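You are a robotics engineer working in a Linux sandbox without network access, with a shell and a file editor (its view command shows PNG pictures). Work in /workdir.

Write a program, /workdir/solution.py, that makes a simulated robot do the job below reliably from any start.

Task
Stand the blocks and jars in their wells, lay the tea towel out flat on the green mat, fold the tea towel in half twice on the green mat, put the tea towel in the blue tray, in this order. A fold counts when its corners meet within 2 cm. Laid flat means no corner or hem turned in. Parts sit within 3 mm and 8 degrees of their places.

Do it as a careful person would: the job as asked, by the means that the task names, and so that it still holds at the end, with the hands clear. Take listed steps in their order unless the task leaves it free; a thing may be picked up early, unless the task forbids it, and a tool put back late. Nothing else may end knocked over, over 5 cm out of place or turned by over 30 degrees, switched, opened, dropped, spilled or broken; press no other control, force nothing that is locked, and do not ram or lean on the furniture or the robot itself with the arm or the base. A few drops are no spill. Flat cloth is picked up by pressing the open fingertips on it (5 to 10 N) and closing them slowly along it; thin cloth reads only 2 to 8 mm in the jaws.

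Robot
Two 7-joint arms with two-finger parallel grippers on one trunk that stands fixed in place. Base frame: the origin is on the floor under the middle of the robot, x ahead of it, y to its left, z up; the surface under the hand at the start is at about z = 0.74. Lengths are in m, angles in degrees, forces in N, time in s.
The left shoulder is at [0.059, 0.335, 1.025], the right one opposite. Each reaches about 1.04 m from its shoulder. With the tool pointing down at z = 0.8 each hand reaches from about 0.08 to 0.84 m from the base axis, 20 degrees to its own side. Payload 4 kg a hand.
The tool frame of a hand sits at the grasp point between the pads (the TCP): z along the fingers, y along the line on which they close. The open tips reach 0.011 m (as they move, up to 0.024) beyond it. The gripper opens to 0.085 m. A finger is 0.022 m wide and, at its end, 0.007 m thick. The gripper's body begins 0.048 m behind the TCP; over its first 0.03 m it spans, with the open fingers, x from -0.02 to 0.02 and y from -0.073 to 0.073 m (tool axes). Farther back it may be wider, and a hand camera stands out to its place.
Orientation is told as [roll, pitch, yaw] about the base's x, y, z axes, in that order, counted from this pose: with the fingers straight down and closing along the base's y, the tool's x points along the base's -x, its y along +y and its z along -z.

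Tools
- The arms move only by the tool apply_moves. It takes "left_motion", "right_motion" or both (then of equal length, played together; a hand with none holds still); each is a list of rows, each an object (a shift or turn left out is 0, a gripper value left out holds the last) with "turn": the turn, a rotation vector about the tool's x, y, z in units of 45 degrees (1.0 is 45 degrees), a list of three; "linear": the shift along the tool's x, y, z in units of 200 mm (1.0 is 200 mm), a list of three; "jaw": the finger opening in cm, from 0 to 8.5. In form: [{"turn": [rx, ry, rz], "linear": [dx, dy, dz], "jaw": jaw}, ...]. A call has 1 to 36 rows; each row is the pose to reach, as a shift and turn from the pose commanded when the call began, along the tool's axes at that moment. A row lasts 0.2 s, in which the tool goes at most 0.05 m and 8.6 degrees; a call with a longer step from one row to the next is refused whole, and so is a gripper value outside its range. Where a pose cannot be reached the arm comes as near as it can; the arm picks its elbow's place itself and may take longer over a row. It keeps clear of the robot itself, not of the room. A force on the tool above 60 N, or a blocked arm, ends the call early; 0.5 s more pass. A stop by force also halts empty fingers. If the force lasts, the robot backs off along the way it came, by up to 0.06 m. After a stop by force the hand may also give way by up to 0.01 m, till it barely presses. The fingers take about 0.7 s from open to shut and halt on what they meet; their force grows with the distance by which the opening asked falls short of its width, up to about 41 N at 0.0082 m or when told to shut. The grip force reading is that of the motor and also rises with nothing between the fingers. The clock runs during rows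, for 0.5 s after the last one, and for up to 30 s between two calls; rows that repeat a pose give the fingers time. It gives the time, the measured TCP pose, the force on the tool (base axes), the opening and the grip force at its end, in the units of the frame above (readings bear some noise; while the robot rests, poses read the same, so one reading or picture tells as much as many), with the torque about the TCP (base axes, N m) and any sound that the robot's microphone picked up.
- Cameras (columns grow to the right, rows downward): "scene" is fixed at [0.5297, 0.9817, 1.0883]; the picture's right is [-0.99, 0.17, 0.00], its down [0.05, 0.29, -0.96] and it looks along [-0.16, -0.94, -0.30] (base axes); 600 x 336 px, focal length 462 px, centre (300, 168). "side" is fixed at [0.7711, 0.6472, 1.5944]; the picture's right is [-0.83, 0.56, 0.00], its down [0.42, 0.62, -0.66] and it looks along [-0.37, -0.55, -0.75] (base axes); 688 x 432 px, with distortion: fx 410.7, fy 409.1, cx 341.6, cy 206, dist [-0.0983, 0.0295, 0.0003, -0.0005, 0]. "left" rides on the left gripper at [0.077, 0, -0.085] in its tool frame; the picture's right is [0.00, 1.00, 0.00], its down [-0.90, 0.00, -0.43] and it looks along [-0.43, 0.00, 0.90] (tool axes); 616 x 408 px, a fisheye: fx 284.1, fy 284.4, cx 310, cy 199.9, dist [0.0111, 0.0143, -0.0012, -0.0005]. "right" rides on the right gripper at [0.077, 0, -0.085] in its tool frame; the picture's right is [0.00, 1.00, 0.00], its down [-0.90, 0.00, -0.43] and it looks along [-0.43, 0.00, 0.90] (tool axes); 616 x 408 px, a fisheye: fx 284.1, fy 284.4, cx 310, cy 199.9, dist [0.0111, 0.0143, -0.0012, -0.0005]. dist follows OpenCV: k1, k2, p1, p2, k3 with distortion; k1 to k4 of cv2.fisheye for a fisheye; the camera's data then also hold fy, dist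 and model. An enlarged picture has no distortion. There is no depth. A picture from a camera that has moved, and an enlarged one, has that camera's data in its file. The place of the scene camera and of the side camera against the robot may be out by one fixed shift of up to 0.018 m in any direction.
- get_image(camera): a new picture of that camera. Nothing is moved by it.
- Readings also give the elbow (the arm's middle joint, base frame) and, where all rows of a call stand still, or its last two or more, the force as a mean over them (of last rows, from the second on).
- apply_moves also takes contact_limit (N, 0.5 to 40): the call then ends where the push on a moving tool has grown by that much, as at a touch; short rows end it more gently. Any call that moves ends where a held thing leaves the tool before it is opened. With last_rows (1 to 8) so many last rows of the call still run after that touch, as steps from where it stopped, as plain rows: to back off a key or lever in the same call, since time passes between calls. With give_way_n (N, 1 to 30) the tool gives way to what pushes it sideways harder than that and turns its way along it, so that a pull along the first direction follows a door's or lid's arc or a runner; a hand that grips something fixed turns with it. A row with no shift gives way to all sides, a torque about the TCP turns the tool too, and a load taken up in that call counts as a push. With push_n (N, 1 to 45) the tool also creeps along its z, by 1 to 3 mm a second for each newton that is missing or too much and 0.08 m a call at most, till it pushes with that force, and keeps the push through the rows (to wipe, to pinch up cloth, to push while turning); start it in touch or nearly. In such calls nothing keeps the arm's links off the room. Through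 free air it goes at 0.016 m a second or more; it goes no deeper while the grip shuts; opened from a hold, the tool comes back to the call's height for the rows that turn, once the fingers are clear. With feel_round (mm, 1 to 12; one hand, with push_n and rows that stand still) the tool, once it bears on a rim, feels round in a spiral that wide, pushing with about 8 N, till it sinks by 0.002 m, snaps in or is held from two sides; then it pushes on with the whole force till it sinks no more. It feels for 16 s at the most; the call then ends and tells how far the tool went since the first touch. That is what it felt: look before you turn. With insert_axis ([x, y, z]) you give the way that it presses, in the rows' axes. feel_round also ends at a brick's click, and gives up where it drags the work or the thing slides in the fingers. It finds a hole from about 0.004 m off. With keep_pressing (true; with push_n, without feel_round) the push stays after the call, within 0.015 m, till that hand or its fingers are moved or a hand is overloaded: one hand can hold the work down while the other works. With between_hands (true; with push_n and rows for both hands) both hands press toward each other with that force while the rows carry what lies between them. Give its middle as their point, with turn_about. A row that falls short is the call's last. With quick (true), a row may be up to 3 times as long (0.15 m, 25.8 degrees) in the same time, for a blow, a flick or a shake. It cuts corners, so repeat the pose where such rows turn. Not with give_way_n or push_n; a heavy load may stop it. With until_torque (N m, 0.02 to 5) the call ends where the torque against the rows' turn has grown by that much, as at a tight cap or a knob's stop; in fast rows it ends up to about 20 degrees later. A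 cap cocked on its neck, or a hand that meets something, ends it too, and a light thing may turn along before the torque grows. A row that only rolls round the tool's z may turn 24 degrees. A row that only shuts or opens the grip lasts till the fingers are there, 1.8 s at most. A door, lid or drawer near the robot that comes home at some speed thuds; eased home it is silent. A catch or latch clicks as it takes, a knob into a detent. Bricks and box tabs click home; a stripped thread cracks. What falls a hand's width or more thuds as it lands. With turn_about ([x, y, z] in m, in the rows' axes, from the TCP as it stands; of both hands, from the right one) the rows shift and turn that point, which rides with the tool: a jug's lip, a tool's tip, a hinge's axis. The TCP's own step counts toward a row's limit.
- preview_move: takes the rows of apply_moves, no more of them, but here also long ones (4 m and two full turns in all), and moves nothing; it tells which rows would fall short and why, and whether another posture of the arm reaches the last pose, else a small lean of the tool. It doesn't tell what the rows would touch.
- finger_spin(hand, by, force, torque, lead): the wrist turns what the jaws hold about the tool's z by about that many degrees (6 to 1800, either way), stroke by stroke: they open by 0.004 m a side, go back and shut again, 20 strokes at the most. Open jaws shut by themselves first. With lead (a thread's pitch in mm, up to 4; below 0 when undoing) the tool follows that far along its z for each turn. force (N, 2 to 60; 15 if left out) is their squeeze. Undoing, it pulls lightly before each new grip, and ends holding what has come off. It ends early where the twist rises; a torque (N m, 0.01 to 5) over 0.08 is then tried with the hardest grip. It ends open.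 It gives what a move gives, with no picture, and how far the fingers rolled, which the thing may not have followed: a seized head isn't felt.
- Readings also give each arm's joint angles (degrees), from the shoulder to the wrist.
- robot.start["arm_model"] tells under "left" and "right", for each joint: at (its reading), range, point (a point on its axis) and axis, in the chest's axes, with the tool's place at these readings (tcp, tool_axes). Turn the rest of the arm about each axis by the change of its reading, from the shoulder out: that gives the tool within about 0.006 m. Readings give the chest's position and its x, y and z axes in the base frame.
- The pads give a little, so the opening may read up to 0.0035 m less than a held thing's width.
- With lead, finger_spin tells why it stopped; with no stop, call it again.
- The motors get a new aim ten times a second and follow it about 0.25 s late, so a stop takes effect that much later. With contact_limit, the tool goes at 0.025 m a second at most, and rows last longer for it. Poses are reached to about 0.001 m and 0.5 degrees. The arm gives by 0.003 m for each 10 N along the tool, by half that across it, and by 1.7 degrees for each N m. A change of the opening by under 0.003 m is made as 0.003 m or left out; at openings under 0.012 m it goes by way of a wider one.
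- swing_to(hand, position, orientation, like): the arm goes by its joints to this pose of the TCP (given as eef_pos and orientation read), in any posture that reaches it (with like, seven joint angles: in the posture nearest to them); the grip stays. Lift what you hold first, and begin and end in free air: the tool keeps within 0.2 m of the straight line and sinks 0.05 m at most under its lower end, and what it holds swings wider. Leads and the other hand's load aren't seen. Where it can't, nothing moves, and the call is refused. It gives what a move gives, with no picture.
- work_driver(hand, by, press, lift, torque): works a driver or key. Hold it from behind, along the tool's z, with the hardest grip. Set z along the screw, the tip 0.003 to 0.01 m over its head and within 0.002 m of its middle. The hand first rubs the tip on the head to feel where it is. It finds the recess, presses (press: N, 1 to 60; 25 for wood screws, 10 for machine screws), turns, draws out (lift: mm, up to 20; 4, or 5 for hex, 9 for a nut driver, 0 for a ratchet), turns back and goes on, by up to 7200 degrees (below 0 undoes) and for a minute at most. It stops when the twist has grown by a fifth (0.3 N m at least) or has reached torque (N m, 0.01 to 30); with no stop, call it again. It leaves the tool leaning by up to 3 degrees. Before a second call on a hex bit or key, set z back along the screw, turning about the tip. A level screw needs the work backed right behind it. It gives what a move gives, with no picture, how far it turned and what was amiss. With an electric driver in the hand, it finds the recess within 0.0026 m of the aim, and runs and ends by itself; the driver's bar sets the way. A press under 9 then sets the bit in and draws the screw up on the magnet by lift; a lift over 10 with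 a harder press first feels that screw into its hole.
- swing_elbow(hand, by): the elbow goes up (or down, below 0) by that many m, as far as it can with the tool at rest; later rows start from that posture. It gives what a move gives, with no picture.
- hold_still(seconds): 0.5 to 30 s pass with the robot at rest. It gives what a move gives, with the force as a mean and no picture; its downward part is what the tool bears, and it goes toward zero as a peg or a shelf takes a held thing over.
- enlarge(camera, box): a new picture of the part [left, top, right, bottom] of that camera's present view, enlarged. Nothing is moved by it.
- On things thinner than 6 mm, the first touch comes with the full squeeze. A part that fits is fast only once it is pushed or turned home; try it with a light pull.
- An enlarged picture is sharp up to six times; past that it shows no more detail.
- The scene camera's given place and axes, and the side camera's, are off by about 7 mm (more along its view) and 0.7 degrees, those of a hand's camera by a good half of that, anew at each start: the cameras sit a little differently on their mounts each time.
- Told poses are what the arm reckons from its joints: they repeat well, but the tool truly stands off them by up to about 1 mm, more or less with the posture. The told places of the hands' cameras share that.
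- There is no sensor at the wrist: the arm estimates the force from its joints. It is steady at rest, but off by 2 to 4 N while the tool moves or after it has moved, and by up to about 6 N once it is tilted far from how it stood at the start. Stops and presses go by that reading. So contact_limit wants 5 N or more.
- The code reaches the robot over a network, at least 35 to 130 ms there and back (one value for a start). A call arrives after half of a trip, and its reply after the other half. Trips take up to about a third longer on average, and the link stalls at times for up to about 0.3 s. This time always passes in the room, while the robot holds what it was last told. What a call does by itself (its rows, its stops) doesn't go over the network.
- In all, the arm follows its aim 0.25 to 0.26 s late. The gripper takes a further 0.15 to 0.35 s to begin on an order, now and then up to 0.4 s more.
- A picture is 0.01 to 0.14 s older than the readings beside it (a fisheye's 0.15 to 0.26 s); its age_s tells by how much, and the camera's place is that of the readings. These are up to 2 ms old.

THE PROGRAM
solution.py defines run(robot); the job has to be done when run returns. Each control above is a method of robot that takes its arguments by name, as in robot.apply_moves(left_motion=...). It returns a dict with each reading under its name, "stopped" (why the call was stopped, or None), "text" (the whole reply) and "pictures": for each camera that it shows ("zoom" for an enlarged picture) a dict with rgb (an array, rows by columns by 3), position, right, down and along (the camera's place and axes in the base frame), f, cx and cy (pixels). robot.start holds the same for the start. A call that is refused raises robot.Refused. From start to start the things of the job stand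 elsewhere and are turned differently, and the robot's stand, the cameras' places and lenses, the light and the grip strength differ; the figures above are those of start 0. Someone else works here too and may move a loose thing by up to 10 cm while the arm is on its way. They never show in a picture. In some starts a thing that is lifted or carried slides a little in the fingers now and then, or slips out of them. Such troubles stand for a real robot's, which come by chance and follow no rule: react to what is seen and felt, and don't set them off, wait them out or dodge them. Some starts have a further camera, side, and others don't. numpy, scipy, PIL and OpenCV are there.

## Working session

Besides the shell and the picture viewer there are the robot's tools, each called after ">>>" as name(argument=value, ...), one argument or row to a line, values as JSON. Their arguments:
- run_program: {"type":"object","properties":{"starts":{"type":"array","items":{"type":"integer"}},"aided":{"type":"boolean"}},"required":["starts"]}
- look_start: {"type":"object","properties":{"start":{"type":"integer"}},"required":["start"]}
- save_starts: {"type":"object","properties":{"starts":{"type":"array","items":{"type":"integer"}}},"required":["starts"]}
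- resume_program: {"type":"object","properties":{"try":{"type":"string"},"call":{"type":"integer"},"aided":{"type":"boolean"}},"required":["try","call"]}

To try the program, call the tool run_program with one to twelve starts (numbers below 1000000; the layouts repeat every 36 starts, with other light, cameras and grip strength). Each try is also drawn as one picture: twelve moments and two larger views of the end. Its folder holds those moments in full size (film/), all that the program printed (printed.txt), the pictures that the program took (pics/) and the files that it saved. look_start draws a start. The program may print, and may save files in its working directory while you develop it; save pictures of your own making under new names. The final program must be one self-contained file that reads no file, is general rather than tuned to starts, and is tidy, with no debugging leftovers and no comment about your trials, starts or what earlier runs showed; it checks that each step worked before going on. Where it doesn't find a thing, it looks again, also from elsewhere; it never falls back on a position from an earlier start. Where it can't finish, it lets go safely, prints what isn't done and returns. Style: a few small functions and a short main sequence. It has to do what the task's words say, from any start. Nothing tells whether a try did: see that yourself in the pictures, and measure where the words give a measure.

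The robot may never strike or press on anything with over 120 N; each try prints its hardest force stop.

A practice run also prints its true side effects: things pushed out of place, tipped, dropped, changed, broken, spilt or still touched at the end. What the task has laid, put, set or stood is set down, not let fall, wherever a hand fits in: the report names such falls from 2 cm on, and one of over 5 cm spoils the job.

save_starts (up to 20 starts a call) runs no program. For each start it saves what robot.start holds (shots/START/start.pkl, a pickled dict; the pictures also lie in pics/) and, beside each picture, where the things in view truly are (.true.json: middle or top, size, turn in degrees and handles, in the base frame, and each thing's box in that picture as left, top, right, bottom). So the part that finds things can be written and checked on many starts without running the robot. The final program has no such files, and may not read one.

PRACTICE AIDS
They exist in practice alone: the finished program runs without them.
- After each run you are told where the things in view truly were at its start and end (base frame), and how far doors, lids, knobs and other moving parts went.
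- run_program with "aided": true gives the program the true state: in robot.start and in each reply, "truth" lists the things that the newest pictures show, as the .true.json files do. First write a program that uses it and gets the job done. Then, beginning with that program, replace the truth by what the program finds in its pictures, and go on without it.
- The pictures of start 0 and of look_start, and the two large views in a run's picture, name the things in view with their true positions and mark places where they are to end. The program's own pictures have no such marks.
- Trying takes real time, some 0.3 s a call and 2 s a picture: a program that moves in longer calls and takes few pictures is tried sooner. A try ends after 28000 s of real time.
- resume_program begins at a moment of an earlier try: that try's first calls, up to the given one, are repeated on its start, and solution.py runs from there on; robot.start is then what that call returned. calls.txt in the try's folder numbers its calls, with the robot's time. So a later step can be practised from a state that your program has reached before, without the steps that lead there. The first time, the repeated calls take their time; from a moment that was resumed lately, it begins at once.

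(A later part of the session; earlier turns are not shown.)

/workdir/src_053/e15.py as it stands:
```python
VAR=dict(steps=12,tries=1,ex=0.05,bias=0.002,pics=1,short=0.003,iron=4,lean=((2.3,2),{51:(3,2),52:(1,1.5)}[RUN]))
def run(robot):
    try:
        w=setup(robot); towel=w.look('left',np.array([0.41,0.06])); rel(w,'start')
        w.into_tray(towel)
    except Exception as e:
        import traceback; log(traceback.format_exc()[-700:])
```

```bash
cd /workdir; sed -n 285,395p src/towel.py; cat src/dev.py src/xlib.py src/e15.py
```

```text
                continue
        raise Trouble("the towel was not found")

    def touch_pose(self, hand, pinch):
        """The pose in which the fingertips just meet the cloth, clear of the tray's rim."""
        yaw = easy_yaw(hand, pinch.middle, heading(pinch.way) + 90, near=pinch.yaw)
        gap = min(self.gap_to_tray(pinch.middle + end * (pinch.width / 2 + 0.008) * pinch.way) for end in (1, -1))
        middle = pinch.middle + self.tray.left * max(0.012 - gap, 0) * (self.gap_to_tray(pinch.middle) > 0)
        pose = Pose(at(middle, pinch.level + tip_reach(pinch.width) + 0.0005), yaw, pinch.lean, pinch.width)
        pose = reachable(hand, pose, left_of(pinch.way))
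        sideways = pose.lean - (pose.lean @ pinch.way) * pinch.way
        rise = 0.0001 * np.linalg.norm(pose.lean) + 0.0005 * abs(pose.lean @ pinch.way)
        return pose.moved(at(0.0002 * sideways - 0.02 * pose.axes[:2, 2], rise))

    def can_reach(self, pinches):
        return all(arm_margin(hand, self.touch_pose(hand, pinch)) > -4 for hand, pinch in pinches.items())

    def touch_down(self, pinches):
        poses = {hand: self.touch_pose(hand, pinch) for hand, pinch in pinches.items()}
        for hand in sorted(poses, key=lambda hand: hand != "left"):
            if pinches[hand].hem is not None:
                self.square[hand] = poses[hand].yaw - wrap(heading(pinches[hand].hem) - heading(-SIDE[hand] * self.mat.left))
            self.arms.travel(hand, reachable(hand, poses[hand].moved(0.06 * UP)))
        self.arms.go({hand: pose.moved(0.01 * UP) for hand, pose in poses.items()})
        self.arms.move(poses, step=0.005)

    def work_fingers(self, pinches, shares, push):
        """Closes or spreads the fingertips along the cloth; a share is the opening as a part of the pinch's width."""
        def row(pose, pinch, share):
            done = shares[0] - share
            return pose.moved(at(pinch.shift * done, 0), jaw=pinch.width * share, lean=pose.lean + pinch.way * pinch.tilt * done)

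        return self.arms.play({hand: [row(self.arms.pose(hand), pinch, share) for share in shares]
                               for hand, pinch in pinches.items()}, push_n=push)

    def pinch(self, pinches, steps=3):
        self.touch_down(pinches)
        share = 1.0
        for _ in range(3):
            if not self.work_fingers(pinches, (share, *np.linspace(share, 0, steps + 1), 0), 7):
                break
            share = min(max(self.arms.width(hand) / pinch.width for hand, pinch in pinches.items()), 1.0)
        if max(self.arms.width(hand) for hand in pinches) > 0.01:
            self.arms.rest()
        self.check_hold(pinches)

    def check_hold(self, hands):
        for hand in hands:
            if self.arms.width(hand) < 0.0009:
                raise Trouble(f"the {hand} hand has no cloth")

    def rise(self, height, hands=HANDS):
        self.arms.go({hand: reachable(hand, self.arms.pose(hand).moved(height * UP)) for hand in hands}, step=0.03)

    def release(self, hands=HANDS):
        self.arms.set_jaws({hand: 0.035 for hand in hands})
        self.rise(0.06, hands)

    def carry(self, middles, line, span=None, step=0.03, lean=np.zeros(2)):
        """Takes both hands through the middle points, on `line` (from right to left); `span` also squares them up."""
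        poses = {hand: self.arms.pose(hand) for hand in HANDS}
        between = poses["left"].pos - poses["right"].pos
        half = at(line, 0) * (span or min(np.linalg.norm(between), 0.42)) / 2
        yaws = self.square if span else {hand: pose.yaw + wrap(heading(line) - heading(between))
                                         for hand, pose in poses.items()}
        self.arms.go({hand: [reachable(hand, Pose(middle + SIDE[hand] * half, yaws[hand], lean)) for middle in middles]
                      for hand in HANDS}, step=step)
        self.check_hold(HANDS)

    def stretch(self, line, most, slack):
        """Moves the hands apart till the cloth between them is taut, and back by `slack`."""
        def apart(by):
            return {hand: self.arms.pose(hand).moved(at(line, 0) * SIDE[hand] * by / 2) for hand in HANDS}

        self.arms.move(apart(most), step=0.004, contact_limit=5)
        log('taut', float(np.linalg.norm(self.arms.pose('left').pos-self.arms.pose('right').pos)))
        self.arms.move(apart(-slack))

    def drape(self, end, way, line, hang, travel, span=None, lean=np.zeros(2)):
        """Lets what hangs from both hands trail onto the table, the hands going along `way` to `end`."""
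        start, top = end - way * travel, TABLE_Z + hang + 0.025
        here = (self.arms.pose("left").pos + self.arms.pose("right").pos) / 2
        self.carry(np.linspace(at((here[:2] + 2 * start) / 3, top + 0.02), at(start, top), 3), line, span, lean=lean)
        if span:
            self.stretch(line, 0.48 - span, 0.01)
        else:
            self.arms.rest()
        slope = np.linspace(at(start + way * 0.03, top - 0.03), at(end - way * 0.03, TOUCH_Z + 0.028), 6)
        self.carry([*slope, at(end, TOUCH_Z + 0.009)], line, step=0.02, lean=lean)

    def trail(self, hand, hang):
        """Hangs the towel from one hand, at most `hang` long, and trails it onto the mat toward that hand's side."""
        ahead = np.clip(0.47 - self.mat.middle[0], -0.07, 0.05)

        def stations(*places):
            return {hand: [reachable(hand, Pose(at(self.bed.place(ahead, SIDE[hand] * left), TABLE_Z + hang + rise), self.square[hand]))
                           for left, rise in places]}

        self.rise(0.1, [hand])
        self.arms.go(stations((-0.12, -0.2), (-0.12, -0.08), (-0.12, 0.04)), step=0.035)
        self.arms.rest(1.0)
        self.arms.go(stations((-0.07, -0.01), (0.06, -0.11), (0.20, -0.21)), step=0.022)
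        self.check_hold([hand])

    def take_tail(self, hand):
        """Takes the end of the towel that trails from the other hand."""
        towel = self.look(hand, self.mat.place(self.mat.local(self.arms.pose(OTHER[hand]).pos[:2])[0], SIDE[hand] * 0.08))
        tail = towel.rim[np.argmax(SIDE[hand] * towel.rim @ self.mat.left)]
        if SIDE[hand] * self.bed.local(tail)[1] < -0.08:
            raise Trouble("the towel does not hang out")
        tips = [tip for tip in towel.corners if np.linalg.norm(tip.place - tail) < 0.03]

# ======== dev only
import time, pickle, os, sys
def log(*a):
    with open('log.txt','a') as f: print(*[np.round(x,4).tolist() if isinstance(x,np.ndarray) else (round(x,4) if isinstance(x,float) else x) for x in a], file=f)
class Spy:
    def __init__(s, robot): s._r=robot; s.start=robot.start; s.Refused=robot.Refused; s.n=0
    def __getattr__(s, name):
        def f(**kw):
            t=time.time(); s.n+=1
            try: out=getattr(s._r,name)(**kw)
            except s.Refused as e:
                log('#',s.n,name,'REFUSED',e); raise
            extra=[l[:150] for l in out['text'].split('\n') if 'short' in l or 'sound' in l or 'felt' in l]
            hs=[h for h in HANDS if h+'_motion' in kw or kw.get('hand')==h]
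            st=' | '.join('%s %s %s F%s w%.4f g%.0f e%s'%(h[0],out[h+'_eef_pos'],out[h+'_orientation'],out[h+'_ft_force'],out[h+'_width'],out[h+'_grip_force'],np.round(out[h+'_elbow'],2).tolist()) for h in hs).replace(', ',' ')
            log('#',s.n,name if name!='apply_moves' else 'mv','%.0fs'%(time.time()-t),out.get('time_s') or '',st,(out.get('stopped') or '')[:70],extra or '')
            s.last=out
            return out
        return f
def start_arms(robot):
    a=Arms(Spy(robot))
    if 'left_eef_pos' not in robot.start or robot.start['time_s']>0:
        a.rest()
        for h,s in (('left',-1),('right',1)):
            az=heading(a.pose(h).pos[:2]-SHOULDER[h][:2]); a.yaw[h]=az-180+s*(-1)*0+ (a.reading[h+'_joint angles'][6]*s)
    return a
def truth_towel(a, cam='side'):
    o=a.robot.get_image(camera=cam)
    t=[t for t in o['truth'] if t['name']=='tea towel'][0]
    log('TOWEL',t['own_corners'],t['lies_open'],t['top_z']); return np.array(t['own_corners'])
def dbg_truth(w, tag=''):
    if 'truth' not in w.arms.robot.start: return
    o=w.arms.robot.get_image(camera='side' if 'side' in w.arms.robot.start['pictures'] else 'scene')
    for t in o.get('truth',[]):
        if t['name']=='tea towel': log('TOWEL',tag,str((np.array(t['own_corners'])*1000).round().astype(int).tolist()).replace(', ',' '),t['lies_open'],t['top_z'])
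def draw_towel(t):
    im=np.clip(t.top.rgb,0,255).astype(np.uint8)[...,::-1].copy(); px=lambda p: tuple(((p-t.top.corner)*1000).round().astype(int).tolist())
    cv2.polylines(im,[((t.rim-t.top.corner)*1000).round().astype(np.int32)],True,(255,0,255),1)
    for k in t.tips:
        cv2.circle(im,px(k.place),6,(0,0,255) if k.is_corner else (255,0,0),2); cv2.line(im,px(k.place),px(k.place+0.03*k.hem),(0,255,255),1)
    for a,b in filter(None,[t.long_hem(t.tips)]): cv2.line(im,px(a.place),px(b.place),(255,255,0),1)
    return im.transpose(1,0,2)[::-1,::-1][20:-10,50:-80].copy()
def dbg_towel(w,t):
    n=w.arms.robot.n; cv2.imwrite('t%03d.jpg'%n,draw_towel(t))
    log('SEE',n,'area %.2f'%(t.area/TOWEL_LONG/TOWEL_SHORT),'tips',[round(float(k.likeness),2) for k in t.tips],'motifs',len(t.motifs),'hems',[(round(h.fault*1000),round(h.length*1000)) for h in t.spread_hems()],'cut' if t.is_cut_off else '')
    for x in w.arms.robot.last.get('truth',[]):
        if x['name']=='tea towel':
            c=np.array(x['own_corners'])*1000; d=lambda i,j:int(np.linalg.norm(c[i]-c[j]))
            log('TOWEL',str(c.round().astype(int).tolist()).replace(', ',' '),x['lies_open'],x['top_z'],'| 01',d(0,1),'23',d(2,3),'12',d(1,2),'30',d(3,0))
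def draw_things(view,things):
    im=np.clip(view.rgb,0,255).astype(np.uint8)[...,::-1].copy(); im[view.clear<0.5]//=2
    for t in things:
        _,_,px,n=t.model.sighted(view,t.axes[None],t.place[None])
        for p,q in zip(px,n):
            d=left_of(q)*2; cv2.line(im,tuple(np.int32((p-d)*16).tolist()),tuple(np.int32((p+d)*16).tolist()),(255,0,0),1,cv2.LINE_AA,4)
    return im
def dbg_parts(w,tag,parts,views,prior=None):
    n=w.arms.robot.n; cv2.imwrite('p%03d_%s.jpg'%(n,tag),np.hstack([cv2.resize(draw_things(v,parts),(616,616)) for v in views]))
    T=[t for t in w.arms.robot.last.get('truth',[]) if 'ink' in t['name'] or t['name'].endswith('block')]
    pickle.dump(dict(views=[({k:v for k,v in x.picture.items() if k!='rgb'},) for x in views],mount=w.eye.mount,gain=w.eye.gain,tool=w.arms.pose(HAND).__dict__,width=w.arms.width(HAND),parts=[(p.kind.name,p.axes,p.place) for p in parts],holder=(w.holder.axes,w.holder.place),truth=T),open('p%03d_%s.pkl'%(n,tag),'wb'))
    if tag=='wells': return
    if not parts: log(tag,n,'nothing')
    for p in parts:
        c=p.point([-0.0057*(p.kind.period==120)*-1,0,0.021 if p.kind.is_jar else 0.02]); s='%s %d %s tilt %.0f sc %.2f'%(tag,n,p.kind.name[:5],p.tilt,p.score(views))
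        if T:
            q=min(T,key=lambda t:np.linalg.norm(t['centre']-c))
            s+=' | %s tilt %d d %s yaw %.1f'%(q['name'][:5],q['tilt'],((c-q['centre'])*1000).round(1).tolist(),wrap(heading(p.axes[:,0])-q['yaw'],30))
        if prior: A=w.arms.pose(HAND).axes; s+=' | slid %s %s'%((A.T@(p.point(UP*HEAD_HEIGHT)-prior.point(UP*HEAD_HEIGHT))*1000).round(1).tolist(),np.degrees(A.T@Rotation.from_matrix(p.axes@prior.axes.T).as_rotvec()).round(1).tolist())
        log(s)
def resumed(robot, r):
    import re, glob, json
    r='/workdir/runs/'+r; L=open(r+'/log.txt').read(); cals=re.findall(r'CAL (\[.*?\]) (\[.*?\])',L); b=eval(cals[0][1]); mat=Frame(np.array(b[3:5]),b[5])
    arms=start_arms(robot); robot.start['pictures']=dict(robot.start.get('pictures') or {})
    eyes={}; Z=sorted(glob.glob(r+'/pics/*zoom.png'))
    for h,(a,b),z in zip(HANDS,cals,(Z[0],Z[8])):
        o=arms.robot.get_image(camera=h); robot.start['pictures'][h]=o['pictures'][h]
        e=eyes[h]=Eye(arms,h); e.mount=np.r_[np.radians(eval(a)),eval(b)[:3]]
        d={k:np.array(v) if isinstance(v,list) else v for k,v in json.load(open(z[:-4]+'.json')).items()}; d['rgb']=cv2.imread(z)[...,::-1].copy(); v=View(d); e.gain=MAT_COLOUR/np.median(v.rgb[green_patch(v)],0)
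    if 'truth' in o: robot.start['truth']=o['truth']
    return arms,eyes,mat
RUN=int(os.path.basename(os.getcwd())[:3])
def dbg_now(self,tag):
    if 'truth' not in self.arms.robot.start: return
    for _ in range(2):
        for t in self.arms.robot.last.get('truth',[]):
            if t['name']=='tea towel': return log('NOW',tag,str((np.array(t['own_corners'])*1000).round().astype(int).tolist()).replace(', ',' '),t['top_z'],'hands',*[(self.arms.pose(h).pos*1000).round().astype(int).tolist() for h in HANDS])
        self.arms.robot.get_image(camera='scene')
def dbg_spots(w,view,px):
    im=np.clip(view.rgb,0,255).astype(np.uint8)[...,::-1].copy(); im[view.clear<0.5]//=2
    for p in px: cv2.circle(im,tuple(np.int32(p).tolist()),1,(255,0,255),-1)
    cv2.imwrite('b%03d.jpg'%w.arms.robot.n,im)
def dbg_side(w,tag,spot,half=0.12):
    if not VAR.get('pics'): return
    r=w.arms.robot
    if 'sc' not in r.__dict__: r.sc=r.get_image(camera='scene')['pictures']['scene']
    P=r.sc; d=np.array(spot)-P['position']; z=d@P['along']; u=P['cx']+P['f']*(d@P['right'])/z; v=P['cy']+P['f']*(d@P['down'])/z; h=half*P['f']/z
    o=r.enlarge(camera='scene',box=[int(u-h),int(v-h*0.6),int(u+h),int(v+h*0.4)])
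    im=o['pictures']['zoom']['rgb'][...,::-1].copy(); cv2.putText(im,tag,(5,25),0,0.9,(255,0,255),2); cv2.imwrite('s%03d.jpg'%r.n,im)
import re
START=int(os.getcwd().split('start')[-1])
def rel(self,tag):
    for _ in range(2):
        for t in self.arms.robot.last.get('truth',[]):
            if t['name']=='tea towel':
                c=np.array(t['own_corners'])*1000; m=c.mean(0); d=np.linalg.norm(c[:,None]-c,axis=2).max()
                return log('REL',tag,str((c-[m[0],m[1],741]).round().astype(int).tolist()).replace(', ',' '),'at',m[:2].round().astype(int).tolist(),'spread %.0f'%d,'w',*[round(self.arms.width(h)*1000,1) for h in HANDS])
        self.arms.robot.get_image(camera='scene')
def setup(robot,run='028'):
    log(VAR)
    arms,eyes,mat=resumed(robot,'%s_start%d'%(run,START))
    w=TowelWork.__new__(TowelWork); w.arms,w.eyes,w.mat,w.bed,w.square=arms,eyes,mat,mat,{}
    t=eval(re.search(r'TRAY (\[.*?\]) (\S+)',open('/workdir/runs/%s_start%d/log.txt'%(run,START)).read()).expand(r'(\1,\2)')); w.tray=Frame(np.array(t[0]),t[1])
    return w
def pinch2(self,pinches,steps,push):
    self.touch_down(pinches)
    self.work_fingers(pinches,(1,1,1,*np.linspace(1,0,steps+1),0),push)
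    if max(self.arms.width(hand) for hand in pinches) > 0.01: self.arms.rest()
    self.check_hold(pinches)
def across(self,towel,spot,w,insets):
    line=towel.frame()[1]
    return {hand: Pinch(towel.edge(spot,SIDE[hand]*line)-inset*SIDE[hand]*line,left_of(line),yaw,width=w) for hand,yaw,inset in zip(HANDS,(-90,-270),insets)}
def lefthand(self,z=0.76): return at(self.arms.pose('left').pos[:2]+[0,0.015],z)
def mid(self): return (self.arms.pose('left').pos+self.arms.pose('right').pos)/2
def look2(self):
    spot=mid(self)[:2]+[0.06,0]; park(self.arms,'right'); return Towel(self.eyes['left'].look(at(spot,TABLE_Z),self.mat.turn-180,0.40,38,11),self.mat,spot,TABLE_Z+0.004)
def H(self,towel,w=0.055,steps=16,push=7,insets=(0.016,0.016),lean=0):
    middle,line=towel.frame()
    row=towel.motifs[np.argsort(np.abs((towel.motifs-middle)@left_of(line)))[:3]].mean(0)
    log('row-middle',(row-middle)*1000)
    pinch2(self,across(self,towel,row+VAR.get('b',0)*self.mat.ahead,w,insets),steps,push); rel(self,'pinched'); dbg_side(self,'H pinched',lefthand(self),0.06)
    self.rise(0.17); self.arms.rest(); rel(self,'hang'); dbg_side(self,'H hang',lefthand(self,0.84),0.2)
    lay(self,at(middle+[-0.04,0],0),0.15,lean)
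def lay(self,end,hang,lean=0):
    way=-self.mat.ahead; end=end[:2]; L=np.array([lean,0.])
    self.carry([at(end-way*0.16,TABLE_Z+hang+0.035)],self.mat.left)
    self.carry([at(end-way*0.14,TABLE_Z+hang+0.01),at(end-way*0.08,TABLE_Z+0.03+hang*0.55),at(end-way*0.03,TOUCH_Z+0.03),at(end,TOUCH_Z+0.009)],self.mat.left,step=0.015,lean=L)
    rel(self,'down'); dbg_side(self,'down',lefthand(self)+[0.06,0,0],0.1)
    spot=lefthand(self)+[0.06,0,0]
    self.release(); rel(self,'off'); dbg_side(self,'off',spot,0.1)
def Tmid(self,towel,w=0.055,gap=0.012,steps=16,push=8,insets=(0.018,0.018)):
    middle,line=towel.frame(); out=left_of(line)
    e=towel.edge(middle,out)
    pinch2(self,across(self,towel,e-(gap+w/2)*out,w,insets),steps,push); rel(self,'T pinched'); dbg_side(self,'T pinched',lefthand(self),0.06)
    self.rise(0.14); self.arms.rest(); rel(self,'T hang'); dbg_side(self,'T hang',lefthand(self,0.84),0.17)
    lay(self,at(e-(gap+w/2)*out,0),0.158-gap-w)
def edge2(self,towel,side,over,w,inset=0.016,tilt=0,lean=3.5):
    middle,line=towel.frame(); outward=-side*left_of(line); P={}
    for hand,yaw in (("left",-90),("right",-270)):
        end=towel.edge(towel.edge(middle,outward)-0.03*outward,SIDE[hand]*line)
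        e=towel.edge(end-inset*SIDE[hand]*line,outward)
        P[hand]=Pinch(e-(over+w/2)*outward,-outward,yaw,-outward*w/2,width=w,lean=-lean*outward*(over<0),tilt=tilt)
    return P,outward
def iron(self,hems,outward,back=0.045,push=4,sweep=0.06):
    P={h:Pinch(e-back*outward,outward,y,width=0.002) for (h,e),y in zip(hems.items(),(-90,-270))}
    poses={h:reachable(h,Pose(at(p.middle,TOUCH_Z+0.011),self.arms.pose(h).yaw,jaw=0.0),self.mat.left) for h,p in P.items()}
    self.arms.go({h:p.moved(0.04*UP) for h,p in poses.items()}); self.arms.set_jaws({h:0.0 for h in HANDS}); self.arms.go(poses,step=0.01)
    self.arms.play({h:[self.arms.pose(h).moved(at(outward*sweep/2*s,0),jaw=sweep*s) for s in (0,0,0,0,*np.linspace(0,1,9))] for h in HANDS},push_n=push)
    self.rise(0.05)
def C(self,towel,side,over,w,short=0.008,low=0.012,tilt=0,push=7):
    spot=at(towel.middle+0.11*self.mat.left,0.75)
    P,outward=edge2(self,towel,side,over,w,tilt=tilt); pinch2(self,P,13,push)
    dbg_side(self,'pinched',lefthand(self),0.06); rel(self,'pinched')
    starts={hand:self.arms.pose(hand) for hand in HANDS}
    hems={hand:towel.edge(pose.pos[:2],-outward) for hand,pose in starts.items()}
    spans={hand:hems[hand]+(over+w+short)*outward-pose.pos[:2] for hand,pose in starts.items()}
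    top=0.158-over-w-0.012
    def arc(*shares):
        self.arms.go({hand:[reachable(hand,replace(pose,pos=at(pose.pos[:2]+s*spans[hand],TOUCH_Z+0.003+top*np.sin(np.pi*s)**0.9+low*s),lean=np.zeros(2))) for s in shares] for hand,pose in starts.items()},step=0.015)
    arc(0.05,0.1,0.16,0.22,0.3,0.4,0.5,0.6,0.7,0.8,0.9,0.95,1)
    view=spot-at(outward*0.09,0)
    dbg_side(self,'down',view,0.1); rel(self,'down')
    self.arms.play({hand:[self.arms.pose(hand).moved(at(-outward*shift,0),jaw=jaw) for shift,jaw in ((0,0.01),(0,0.025),(0.002,0.045),(0.005,0.065),(0.008,0.08),(0.008,0.08))] for hand in HANDS})
    dbg_side(self,'open',view,0.1); rel(self,'open')
    self.rise(0.05); rel(self,'off'); dbg_side(self,'off',view,0.1)
    iron(self,hems,-outward); rel(self,'ironed'); dbg_side(self,'ironed',view,0.1)
def T2(self,towel,side,over,w,push=8,inset=0.02,tilt=0,lean=7):
    P,outward=edge2(self,towel,side,over,w,inset,tilt,lean); pinch2(self,P,16,push)
    rel(self,'T pinched'); dbg_side(self,'T pinched',lefthand(self),0.06)
    end=mid(self); hang=0.158-over-w
    self.rise(0.14); self.arms.rest(); rel(self,'T hang'); dbg_side(self,'T hang',lefthand(self,0.84),0.17)
    end=end[:2]-outward*0.03
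    self.carry([at(end-outward*0.13,TABLE_Z+hang+0.035)],self.mat.left)
    self.carry([at(end-outward*0.11,TABLE_Z+hang+0.01),at(end-outward*0.07,TABLE_Z+0.03+hang*0.55),at(end-outward*0.03,TOUCH_Z+0.03),at(end,TOUCH_Z+0.009)],self.mat.left,step=0.015)
    spot=lefthand(self)-at(outward*0.03,0); rel(self,'down'); dbg_side(self,'down',spot,0.1)
    self.arms.play({hand:[self.arms.pose(hand).moved(at(outward*shift,0),jaw=jaw) for shift,jaw in ((0,0.01),(0.004,0.025),(0.01,0.045),(0.016,0.065),(0.022,0.08),(0.022,0.08))] for hand in HANDS})
    self.rise(0.05); rel(self,'off'); dbg_side(self,'off',spot,0.1)

def dbg_x(w,tag,half=0.1,z=0.76):
    if 'truth' in w.arms.robot.start: rel(w,tag)
    dbg_side(w,tag,lefthand(w,z),half) if w.arms.pose('left').pos[2]<w.arms.pose('right').pos[2]+0.05 else dbg_side(w,tag,at(w.arms.pose('right').pos[:2]+[0,0.08],z),half*1.5)
def dbg_rel(w,tag):
    if 'truth' in w.arms.robot.start: rel(w,tag)
VAR=dict(steps=12,tries=1,ex=0.03,bias=0.002,pics=1)
def H2(self,towel,p,path,way=-1,w=0.055,inset=0.014,k=0.0,step=0.02,lean=0):
    middle,line=towel.frame(); way=way*self.mat.ahead; P={}
    for hand,yaw in zip(HANDS,(-90,-270)):
        out=SIDE[hand]*line
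        end=towel.edge(middle,out)-0.03*out
        centre=(towel.edge(end,left_of(line))+towel.edge(end,-left_of(line)))/2
        P[hand]=Pinch(towel.edge(centre-(p+SIDE[hand]*k)*way,out)-inset*out,left_of(line),yaw,width=w)
    self.pinch(P,16); dbg_x(self,'pinched',0.06)
    self.rise(0.06); dbg_x(self,'tent',0.1)
    self.rise(0.11)
    end=self.mat.place(0.0 if lean else 0.09*way@self.mat.ahead,self.mat.local(middle)[1]-0.04); L=-way*lean
    pts=[at(end-way*b,TABLE_Z+h) for b,h in path]
    self.carry(pts[:1],self.mat.left,lean=L); self.arms.rest(1.0); dbg_x(self,'hang',0.17,0.84)
    self.carry(pts[1:3],self.mat.left,step=step,lean=L); rel(self,'touch'); dbg_side(self,'touch',lefthand(self,0.77)+at(-way*0.03,0),0.1)
    self.carry(pts[3:],self.mat.left,step=step,lean=L); rel(self,'down'); spot=lefthand(self)+at(-way*0.07,0); dbg_side(self,'down',spot,0.11)
    self.release(); rel(self,'off'); dbg_side(self,'off',spot,0.11)
A=((0.22,0.185),(0.19,0.165),(0.15,0.13),(0.03,0.05),(0,0.031))
B=((0.27,0.185),(0.25,0.165),(0.15,0.135),(0.04,0.06),(0,0.031))
def C2(self,towel,inset,short,w=0.048,arc=ARC,iron=True):
    middle,line=towel.frame(); out=-left_of(line); P={}
    for hand,yaw,i in zip(HANDS,(-90,-270),(inset,0.018)):
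        end=towel.edge(towel.edge(middle,out)-0.03*out,SIDE[hand]*line)
        P[hand]=edge_pinch(towel.edge(end-i*SIDE[hand]*line,out),-out,yaw,w)
    Y=np.array([0,inset-0.018,0])
    self.pinch(P,13); rel(self,'pinched'); dbg_side(self,'pinched',lefthand(self)+Y,0.08)
    self.shift(at(-0.035*out,0.05)); rel(self,'peeled'); dbg_side(self,'peeled',lefthand(self,0.78)+Y,0.1)
    paths={}
    for hand in HANDS:
        pose=self.arms.pose(hand); end=towel.edge(pose.pos[:2],-out)+(w+short)*out
        lean=pose.lean-(pose.lean@out)*out
        paths[hand]=[reachable(hand,Pose(at(end+b*out,TOUCH_Z+h),pose.yaw,lean)) for b,h in arc]
    self.arms.go({h:p[:3] for h,p in paths.items()},step=0.015); dbg_side(self,'over',lefthand(self,0.8)+Y,0.13)
    self.arms.go({h:p[3:] for h,p in paths.items()},step=0.015)
    self.lay_edge(-out)
def run(robot):
    try:
        w=setup(robot); towel=w.survey(); rel(w,'start')
        C=((0.21,0.175),(0.18,0.155),(0.14,0.12),(0.03,0.045),(0,0.028))
        {69:lambda:C2(w,towel,0.05,-0.003),70:lambda:C2(w,towel,0.07,-0.003),71:lambda:H2(w,towel,0.0,C,lean=50,inset=0.016)}[RUN]()
    except Exception as e:
        import traceback; log(traceback.format_exc()[-700:])
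```

```bash
cd /workdir; cat src/core.py src/vision.py
```

```text
"""Seat the printing blocks and ink jars, then flatten the tea towel, fold it twice and put it in the tray."""
from dataclasses import dataclass, field, replace
from itertools import product, takewhile

import cv2
import numpy as np
from scipy import ndimage
from scipy.optimize import least_squares
from scipy.spatial.transform import Rotation

HANDS = ("left", "right")
SIDE = {"left": 1, "right": -1}
OTHER = {"left": "right", "right": "left"}
SHOULDER = {"left": np.array([0.06, 0.33, 1.025]), "right": np.array([0.06, -0.33, 1.025])}
UPPER_ARM, FOREARM, HAND_LENGTH = 0.4208, 0.3143, 0.3095
FINGERS_DOWN = np.diag([-1.0, 1.0, -1.0])
UP = np.array([0.0, 0.0, 1.0])
TABLE_Z = 0.74
FREE_Z = 0.90
WIDE = 0.085


class Trouble(Exception):
    """A step did not work out."""


# ---------------------------------------------------------------- geometry

def unit(v):
    return np.asarray(v, float) / max(np.linalg.norm(v), 1e-12)


def heading(v):
    return float(np.degrees(np.arctan2(v[1], v[0])))


def direction(degrees):
    return np.array([np.cos(np.radians(degrees)), np.sin(np.radians(degrees))])


def left_of(v):
    return np.array([-v[1], v[0]])


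def at(xy, z):
    return np.array([xy[0], xy[1], z])


def wrap(angle, period=360.0):
    return (angle + period / 2) % period - period / 2


def turn(rotation_vector):
    return Rotation.from_rotvec(rotation_vector).as_matrix()


def about_z(degrees):
    return turn(UP * np.radians(degrees))


def leaning(lean):
    """The turn that swings the downward direction toward `lean` (x, y), by its length in degrees."""
    return turn(np.radians([lean[1], -lean[0], 0.0]))


def lean_of(downward):
    return unit(downward[:2]) * np.degrees(np.arccos(np.clip(-unit(downward)[2], -1, 1)))


# ---------------------------------------------------------------- the arms

@dataclass
class Pose:
    """A tool pose. The yaw is not wrapped, so a move between two poses winds the wrist the intended way."""
    pos: np.ndarray
    yaw: float
    lean: np.ndarray = field(default_factory=lambda: np.zeros(2))
    jaw: float = None

    @property
    def axes(self):
        return leaning(self.lean) @ about_z(self.yaw) @ FINGERS_DOWN

    def moved(self, shift, **changes):
        return replace(self, pos=self.pos + shift, **changes)

    def toward(self, other, share):
        return Pose(self.pos + (other.pos - self.pos) * share, self.yaw + (other.yaw - self.yaw) * share,
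                    self.lean + (other.lean - self.lean) * share, other.jaw)


def pose_from(pos, axes, near_yaw):
    lean = lean_of(axes[:, 2])
    yaw = heading((leaning(lean).T @ axes @ FINGERS_DOWN)[:, 0])
    return Pose(np.array(pos, float), near_yaw + wrap(yaw - near_yaw), lean)


def easy_yaw(hand, pos, yaw, period=180.0, near=None):
    """Of the yaws equal to `yaw` modulo `period`, one well inside the wrist's range (the nearest to `near`)."""
    middle = heading(np.asarray(pos)[:2] - SHOULDER[hand][:2]) - 180
    options = middle + wrap(yaw - middle, period) + period * np.arange(-6, 7)
    options = options[np.abs(options - middle) <= max(150, period / 2)]
    return float(options[np.argmin(np.abs(options - (middle if near is None else near)))])


def posture(hand, pose):
    """The wrist's distance from the shoulder and rough joint angles for a pose, with the elbow up."""
    to_wrist = pose.pos - HAND_LENGTH * pose.axes[:, 2] - SHOULDER[hand]
    span, azimuth = np.linalg.norm(to_wrist), heading(to_wrist)
    shoulder_angle, wrist_angle = (np.degrees(np.arccos(np.clip((a * a + span * span - b * b) / (2 * a * span), -1, 1)))
                                   for a, b in ((UPPER_ARM, FOREARM), (FOREARM, UPPER_ARM)))
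    upper_arm = np.degrees(np.arccos(to_wrist[2] / span)) - shoulder_angle
    elbow = shoulder_angle + wrist_angle
    forearm = at(direction(azimuth) * np.sin(np.radians(upper_arm + elbow)), np.cos(np.radians(upper_arm + elbow)))
    wrist = np.degrees(np.arccos(np.clip(forearm @ pose.axes[:, 2], -1, 1)))
    return span, [-SIDE[hand] * azimuth, upper_arm, 0.0, elbow, 0.0, wrist, SIDE[hand] * (azimuth - 180 - pose.yaw)]


def arm_margin(hand, pose):
    """How far, roughly in degrees, the joints stay from their awkward ends; below 0 the pose is out of easy reach."""
    span, joints = posture(hand, pose)
    return min((0.712 - span) * 400, (span - 0.262) * 400, joints[1] - 6, 112 - joints[5])


def reachable(hand, pose, way=None):
    """The pose, with the fingers leaning as far as its reach needs: along `way`, or else in line with the shoulder."""
    way = unit((pose.pos - SHOULDER[hand])[:2] if way is None else way)
    options = (replace(pose, lean=pose.lean + way * extra) for extra in sorted(range(-50, 62), key=abs))
    return max(options, key=lambda option: min(arm_margin(hand, option), 0))


def tip_reach(opening):
    """How far the fingertips reach beyond the tool's point."""
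    return 0.025 - 0.014 * (opening / WIDE) ** 2.6


def hand_boxes(pose, opening):
    """The corners of boxes round the two pads, the two fingers, the gripper's body and its camera."""
    tip, half = tip_reach(opening), opening / 2
    spans = [((-0.0115, 0.0115), (side * half, side * (half + 0.008)), (tip - 0.04, tip)) for side in (1, -1)]
    spans += [((-0.013, 0.013), (side * half, side * (half + 0.022)), (tip - 0.07, tip - 0.022)) for side in (1, -1)]
    spans += [((-0.035, 0.035), (-0.06, 0.06), (-0.16, -0.05)), ((0.05, 0.105), (-0.03, 0.03), (-0.13, -0.07))]
    return np.array([list(product(*span)) for span in spans]) @ pose.axes.T + pose.pos


class Arms:
    """The robot with its latest readings, driven by poses in the base frame."""

    def __init__(self, robot):
        self.robot = robot
        self.reading = robot.start
        self.yaw = {hand: 0.0 for hand in HANDS}

    def pose(self, hand):
        axes = Rotation.from_euler("xyz", self.reading[hand + "_orientation"], degrees=True).as_matrix()
        return pose_from(self.reading[hand + "_eef_pos"], axes @ FINGERS_DOWN, self.yaw[hand])

    def width(self, hand):
        return self.reading[hand + "_width"]

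    def force(self, hand):
        return np.array(self.reading[hand + "_ft_force"])

    def rest(self, seconds=0.5):
        self.reading = self.robot.hold_still(seconds=seconds)

    def play(self, paths, **options):
        """Runs one call of rows through the given poses; tells why it was stopped, if it was."""
        motions = {}
        for hand, path in paths.items():
            start = self.pose(hand)
            motions[hand + "_motion"] = [self.row(start, pose) for pose in path]
        try:
            self.reading = self.robot.apply_moves(**motions, **options)
        except self.robot.Refused as refusal:
            raise Trouble(f"a move was refused ({refusal})")
        for hand, path in paths.items():
            self.yaw[hand] = min(path, key=lambda pose: np.linalg.norm(pose.axes - self.pose(hand).axes)).yaw
        return self.reading["stopped"]

    @staticmethod
    def row(start, pose):
        row = {"linear": (start.axes.T @ (pose.pos - start.pos) / 0.2).tolist(),
               "turn": (Rotation.from_matrix(start.axes.T @ pose.axes).as_rotvec() / (np.pi / 4)).tolist()}
        if pose.jaw is not None:
            row["jaw"] = float(np.clip(pose.jaw, 0, WIDE) * 100)
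        return row

    def move(self, goals, step=0.045, **options):
        """Takes each hand through its poses in step with the other; tells why it was stopped, if it was."""
        legs = {hand: [self.pose(hand)] + (goal if isinstance(goal, list) else [goal]) for hand, goal in goals.items()}
        paths = {hand: [] for hand in legs}
        for i in range(1, max(map(len, legs.values()))):
            ends = {hand: (leg[min(i, len(leg)) - 1], leg[min(i, len(leg) - 1)]) for hand, leg in legs.items()}
            count = max(self.rows_between(a, b, step) for a, b in ends.values())
            for hand, (a, b) in ends.items():
                paths[hand] += [a.toward(b, (k + 1) / count) for k in range(count)]
        total = len(next(iter(paths.values())))
        size = int(np.ceil(total / np.ceil(total / 36)))
        for first in range(0, total, size):
            part = {hand: path[first:first + size] for hand, path in paths.items()}
            stopped = self.play(part, **options)
            if stopped:
                return stopped
            if any(self.rows_between(self.pose(hand), path[-1], 0.012, 4.0) > 1 for hand, path in part.items()):
                return "fell short"
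        return None

    @staticmethod
    def rows_between(a, b, step, degrees=8.2):
        angle = np.hypot(b.yaw - a.yaw, np.linalg.norm(b.lean - a.lean))
        stretch = 1 + 0.3 * np.sin(np.radians(max(np.linalg.norm(a.lean), np.linalg.norm(b.lean)) / 2))
        return max(1, int(np.ceil(np.linalg.norm(b.pos - a.pos) / step)), int(np.ceil(angle * stretch / degrees)))

    def go(self, goals, **options):
        """A move that has to arrive."""
        stopped = self.move(goals, **options)
        if stopped == "fell short" or (stopped and "left the tool" in stopped and all(self.width(hand) > 0.03 for hand in goals)):
            last = {hand: goal[-1] if isinstance(goal, list) else goal for hand, goal in goals.items()}
            stopped = self.move(last, **options)
        if stopped:
            raise Trouble(f"the arm did not arrive ({stopped})")

    def swing(self, hand, pose):
        """Takes a hand through free air to a pose, joint by joint, and leaves its elbow up."""
        angles = Rotation.from_matrix(pose.axes @ FINGERS_DOWN).as_euler("xyz", degrees=True)
        try:
            self.reading = self.robot.swing_to(hand=hand, position=pose.pos.tolist(), orientation=angles.tolist(),
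                                               like=[float(angle) for angle in posture(hand, pose)[1]])
        except self.robot.Refused:
            return self.go({hand: pose})
        self.yaw[hand] = pose.yaw
        if self.reading["stopped"]:
            raise Trouble(f"the arm did not arrive ({self.reading['stopped']})")

    def travel(self, hand, pose):
        """Takes a hand up, across in free air and down to a pose."""
        here = self.pose(hand)
        if here.pos[2] < FREE_Z - 0.01:
            self.go({hand: reachable(hand, replace(here, pos=at(here.pos, FREE_Z)))})
        self.swing(hand, reachable(hand, replace(pose, pos=at(pose.pos, max(pose.pos[2], FREE_Z)))))
        if pose.pos[2] < FREE_Z or (pose.jaw is not None and abs(pose.jaw - self.width(hand)) > 0.003):
            self.go({hand: pose})

    def set_jaws(self, widths):
        self.play({hand: [replace(self.pose(hand), jaw=width)] * 2 for hand, width in widths.items()})


# ---------------------------------------------------------------- pictures

MAT_SIZE = np.array([0.37, 0.54])
MAT_COLOUR = np.array([95.0, 140.0, 116.0])
EDGE_FLOOR = 0.035


def sample(image, pixels):
    """The image's values at pixel positions (any shape, the last axis being column and row); 0 outside."""
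    flat = np.asarray(pixels, np.float32).reshape(-1, 2)
    padded = np.concatenate([flat, np.zeros((1024 - len(flat) % 1024, 2), np.float32)]).reshape(-1, 1024, 2)
    values = cv2.remap(image, padded, None, cv2.INTER_LINEAR)
    return values.reshape((-1,) + image.shape[2:])[:len(flat)].reshape(np.shape(pixels)[:-1] + image.shape[2:])


def softened(errors, scale):
    """Errors for a least-squares fit in which those far over `scale` count for little."""
    return np.sign(errors) * scale * np.sqrt(np.log1p((errors / scale) ** 2))


def tints(rgb):
    """Red and blue against green, on a log scale and counted from the mat's colour."""
    level = np.log((rgb + 2.0) / (MAT_COLOUR + 2.0))
    return level[..., 0] - level[..., 1], level[..., 2] - level[..., 1]


def largest(mask):
    labels, count = ndimage.label(mask)
    return labels == 1 + np.argmax(np.bincount(labels.ravel())[1:]) if count else mask


def opened(mask, size):
    disc = cv2.getStructuringElement(cv2.MORPH_ELLIPSE, (size, size))
    return cv2.morphologyEx(mask.astype(np.uint8), cv2.MORPH_OPEN, disc) > 0


def outline(mask):
    contours, _ = cv2.findContours(mask.astype(np.uint8), cv2.RETR_EXTERNAL, cv2.CHAIN_APPROX_NONE)
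    return max(contours, key=len)[:, 0].astype(float)


def doubled(vectors):
    """Vectors with twice their angle and the square of their length, so that opposite ones agree."""
    x, y = np.moveaxis(vectors, -1, 0)
    return np.stack([x * x - y * y, 2 * x * y], -1)


class View:
    """An enlarged picture and its camera, corrected for how that truly sits on the hand."""

    def __init__(self, picture, mount=np.zeros(6), gain=np.ones(3), fingers=()):
        self.picture, self.gain = picture, np.float32(gain)
        self.rgb = picture["rgb"].astype(np.float32) * self.gain
        self.focus, self.middle = picture["f"], np.array([picture["cx"], picture["cy"]]) - 0.5
        self.remount(mount)
        self.clear = np.pad(np.ones(np.array(self.rgb.shape[:2]) - 8, np.float32), 4)
        for corners in fingers:
            self.hide(corners)
        level = np.log(cv2.GaussianBlur(self.rgb, (0, 0), 1.0) + 8.0)
        self.slopes = np.dstack(np.gradient(level, axis=(1, 0)))
        self.fields = {}

    def hide(self, points):
        """Marks what lies behind the points' hull as not to be seen."""
        cv2.fillConvexPoly(self.clear, cv2.convexHull(np.int32(self.project(points).clip(-5000, 5000))), 0.0)

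    def edges(self, blur):
        """The picture's edges as doubled normals, all of about the same strength, spread over some pixels."""
        if blur not in self.fields:
            slopes = np.stack([self.slopes[..., :3], self.slopes[..., 3:]], -1)
            power = (slopes ** 2).sum((2, 3))
            field = doubled(slopes).sum(2) / (EDGE_FLOOR ** 2 + 0.5 * (power + cv2.dilate(power, np.ones((3, 3)))))[..., None]
            self.fields[blur] = cv2.GaussianBlur(field, (0, 0), blur) * np.hypot(1, blur / 1.5)
        return self.fields[blur]

    def rings(self, radius):
        """For each pixel, how much of a circle of that radius round it is an edge."""
        span = np.arange(-int(radius) - 3, int(radius) + 4)
        edges = self.edges(round(max(radius / 4, 3)) / 2)
        offsets = np.dstack(np.meshgrid(span, span))
        distance = np.linalg.norm(offsets, axis=2, keepdims=True) + 1e-6
        ring = np.exp(-(distance - radius) ** 2)
        kernel = np.float32(doubled(offsets / distance) * ring / ring.sum())
        return sum(cv2.filter2D(edges[..., k], -1, kernel[..., k]) for k in (0, 1))

    def pixels_at(self, points):
        """Pixels to the metre at the points' distance."""
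        return self.focus / np.maximum((points - self.origin) @ self.axes[:, 2], 0.02)

    def remount(self, mount):
        told = np.column_stack([self.picture[key] for key in ("right", "down", "along")])
        self.axes, self.origin = told @ turn(mount[:3]), self.picture["position"] + told @ mount[3:]

    def project(self, points):
        local = (points - self.origin) @ self.axes
        return local[..., :2] / np.maximum(local[..., 2:], 1e-3) * self.focus + self.middle

    def on_level(self, pixels, z):
        """Where the rays through the pixels meet the level z."""
        rays = np.insert((pixels - self.middle) / self.focus, 2, 1.0, axis=-1) @ self.axes.T
        return self.origin + rays * (z - self.origin[2]) / np.minimum(rays[..., 2:], -1e-3)


def green_patch(view):
    """The mat's pixels in a picture that is not yet colour-balanced."""
    red, green, blue = np.moveaxis(cv2.GaussianBlur(view.rgb, (0, 0), 1.5), -1, 0)
    return largest(opened((green > 1.15 * red) & (green > 1.04 * blue) & (green > 35), 5))


def mat_border(view):
    """Pixel positions, to a fraction, where the mat borders on the bare table."""
    smooth = cv2.GaussianBlur(view.rgb, (0, 0), 1.0)
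    redness = smooth[..., 0] - 0.96 * smooth[..., 1]
    slope = np.dstack(np.gradient(redness)[::-1])
    points = outline(largest(opened(redness < 0, 5) & (tints(smooth)[1] < 0.2)))[::3]
    for _ in range(2):
        rise = sample(slope, points)
        points = points - np.clip(rise * (sample(redness, points) / (1 + (rise ** 2).sum(1)))[:, None], -1, 1)
    beyond = sample(smooth, points + 4 * rise / (1e-3 + np.linalg.norm(rise, axis=1, keepdims=True)))
    red, blue = tints(beyond)
    return points[(np.abs(red - 0.56) < 0.12) & (blue < 0) & (beyond[:, 1] > 80)]


def fit_mount(views, mat, doubt):
    """The camera's offset on its hand, and the mat's place within `doubt`, that make all views agree on the mat."""
    borders = [mat_border(view) for view in views]
    guess = np.array([0.0] * 6 + [*mat.middle, mat.turn])
    leeway = np.array([0.008] * 3 + [0.005] * 3 + [doubt, doubt, 200 * doubt])

    def gaps(values):
        for view, border in zip(views, borders):
            view.remount(values[:6])
            local = (view.on_level(border, TABLE_Z) - at(values[6:8], 0)) @ about_z(values[8])
            yield (np.abs(local[:, :2]) - MAT_SIZE / 2).max(1)

    def misfit(values, scale):
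        return np.concatenate([softened(gap, scale) / 0.004 for gap in gaps(values)] + [(values - guess) / leeway])

    values = guess
    for scale in (0.01, 0.002, 0.001):
        values = least_squares(misfit, values, args=(scale,), x_scale=leeway).x
    log('CAL', np.degrees(values[:3]), values[3:], np.median(np.abs(np.concatenate(list(gaps(values))))))
    return values[:6], Frame(values[6:8], values[8])


class TopView:
    """A picture laid out on a level: one pixel to the millimetre, columns along x and rows along y."""

    def __init__(self, view, middle, size, z=TABLE_Z + 0.002):
        self.corner = np.asarray(middle)[:2] - np.asarray(size) / 2
        columns, rows = (np.arange(int(side * 1000)) for side in size)
        self.xy = self.place(np.dstack(np.meshgrid(columns, rows)))
        pixels = view.project(np.insert(self.xy, 2, z, axis=2))
        self.rgb, self.clear = sample(view.rgb, pixels), sample(view.clear, pixels) > 0.5

    def place(self, pixels):
        return self.corner + np.asarray(pixels) / 1000

    def read(self, image, xy):
        return sample(image.astype(np.float32), (np.asarray(xy) - self.corner) * 1000)


@dataclass
class Frame:
    """The middle of something that lies on the table, and how it is turned."""
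    middle: np.ndarray
    turn: float = 0.0

    @property
    def ahead(self):
        return direction(self.turn)

    @property
    def left(self):
        return direction(self.turn + 90)

    def place(self, ahead=0.0, left=0.0):
        return self.middle + ahead * self.ahead + left * self.left

    def local(self, xy):
        return (xy - self.middle) @ np.column_stack([self.ahead, self.left])


class Eye:
    """The camera on a hand."""

    def __init__(self, arms, hand):
        self.arms, self.hand, self.mount, self.gain = arms, hand, np.zeros(6), np.ones(3)
        self.lens, tool = arms.robot.start["pictures"][hand], arms.pose(hand)
        self.place = tool.axes.T @ (self.lens["position"] - tool.pos)
        self.axes = tool.axes.T @ np.column_stack([self.lens[key] for key in ("right", "down", "along")])

    def picture(self, target, half_angle):
        """An enlarged view round a point, from where the hand is."""
        tool = self.arms.pose(self.hand)
        ray = self.axes.T @ (tool.axes.T @ (target - tool.pos) - self.place)
        pixel = [self.lens["cx"], self.lens["cy"]] + self.lens["f"] * np.arccos(unit(ray)[2]) * unit(ray[:2])
        size, reach = np.array(self.lens["rgb"].shape[1::-1]), self.lens["f"] * np.radians(half_angle)
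        box = [*np.clip(pixel - reach, 0, size - 40), *np.clip(pixel + reach, 40, size)]
        picture = self.arms.robot.enlarge(camera=self.hand, box=[int(side) for side in box])["pictures"]["zoom"]
        return View(picture, self.mount, self.gain, hand_boxes(tool, self.arms.width(self.hand))[:4])

    def look(self, target, yaw, distance, half_angle, slant=12.0):
        """Brings the camera to that distance from a point, `slant` degrees off the vertical, and takes a view."""
        lens = target + distance * at(-direction(yaw) * np.sin(np.radians(slant)), np.cos(np.radians(slant)))
        pose = Pose(lens, easy_yaw(self.hand, lens, yaw, 360), jaw=WIDE)
        self.arms.travel(self.hand, reachable(self.hand, pose.moved(-pose.axes @ self.place)))
        return self.picture(target, half_angle)

    def find_mat(self, spots):
        """Looks at one spot after another till the whole mat shows, and balances the colours on it."""
        spots = [np.array(spot) for spot in spots]
        for _ in range(6):
            view = self.look(at(spots.pop(0), TABLE_Z), -180, 0.42, 42)
            patch = green_patch(view)
            if patch.sum() > 2000:
                rim = view.on_level(outline(patch), TABLE_Z)[:, :2]
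                middle, size, angle = cv2.minAreaRect(np.float32(rim * 1000))
                if np.abs(np.sort(size) / 1000 - MAT_SIZE).max() < 0.04:
                    self.gain = MAT_COLOUR / np.median(view.rgb[patch], axis=0)
                    return Frame(np.array(middle) / 1000, wrap(angle, 90))
                spots.insert(0, np.array(middle) / 1000)
            if not spots:
                break
        raise Trouble("the green mat was not found")

    def calibrate(self, mat, doubt, stations):
        """Learns how the camera truly sits from views of the mat; returns the mat as they show it."""
        views = [self.look(at(mat.place(ahead, left), TABLE_Z), yaw, distance, 38, 18)
                 for ahead, left, yaw, distance in stations]
        self.mount, mat = fit_mount(views, mat, doubt)
        return mat


PARKED = {"left": Pose(np.array([0.45, 0.55, 0.97]), -180.0), "right": Pose(np.array([0.45, -0.40, 0.97]), -180.0)}
STATIONS = {"left": ((0, 0, -180, 0.40), (0, -0.08, -270, 0.36), (0.13, 0.22, -270, 0.25), (0.13, 0.22, -180, 0.25),
                     (0.13, 0.22, -90, 0.25), (0, 0.08, -90, 0.36), (0.05, 0.1, 0, 0.38)),
            "right": ((0, -0.04, -180, 0.38), (0, -0.1, -90, 0.34))}


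def park(arms, hand):
    if np.linalg.norm(arms.pose(hand).pos - PARKED[hand].pos) > 0.02:
        arms.travel(hand, PARKED[hand])


def set_up_eyes(arms):
    """Both hand cameras, calibrated on the mat, and the mat."""
    eyes = {hand: Eye(arms, hand) for hand in HANDS}
    park(arms, "right")
    mat = eyes["left"].calibrate(eyes["left"].find_mat([(0.5, 0.1), (0.45, 0.4), (0.45, -0.15)]), 0.02, STATIONS["left"])
    park(arms, "left")
    eyes["right"].find_mat([mat.middle, mat.place(0, -0.1)])
    eyes["right"].calibrate(mat, 0.00002, STATIONS["right"])
    park(arms, "right")
    return eyes, mat
```

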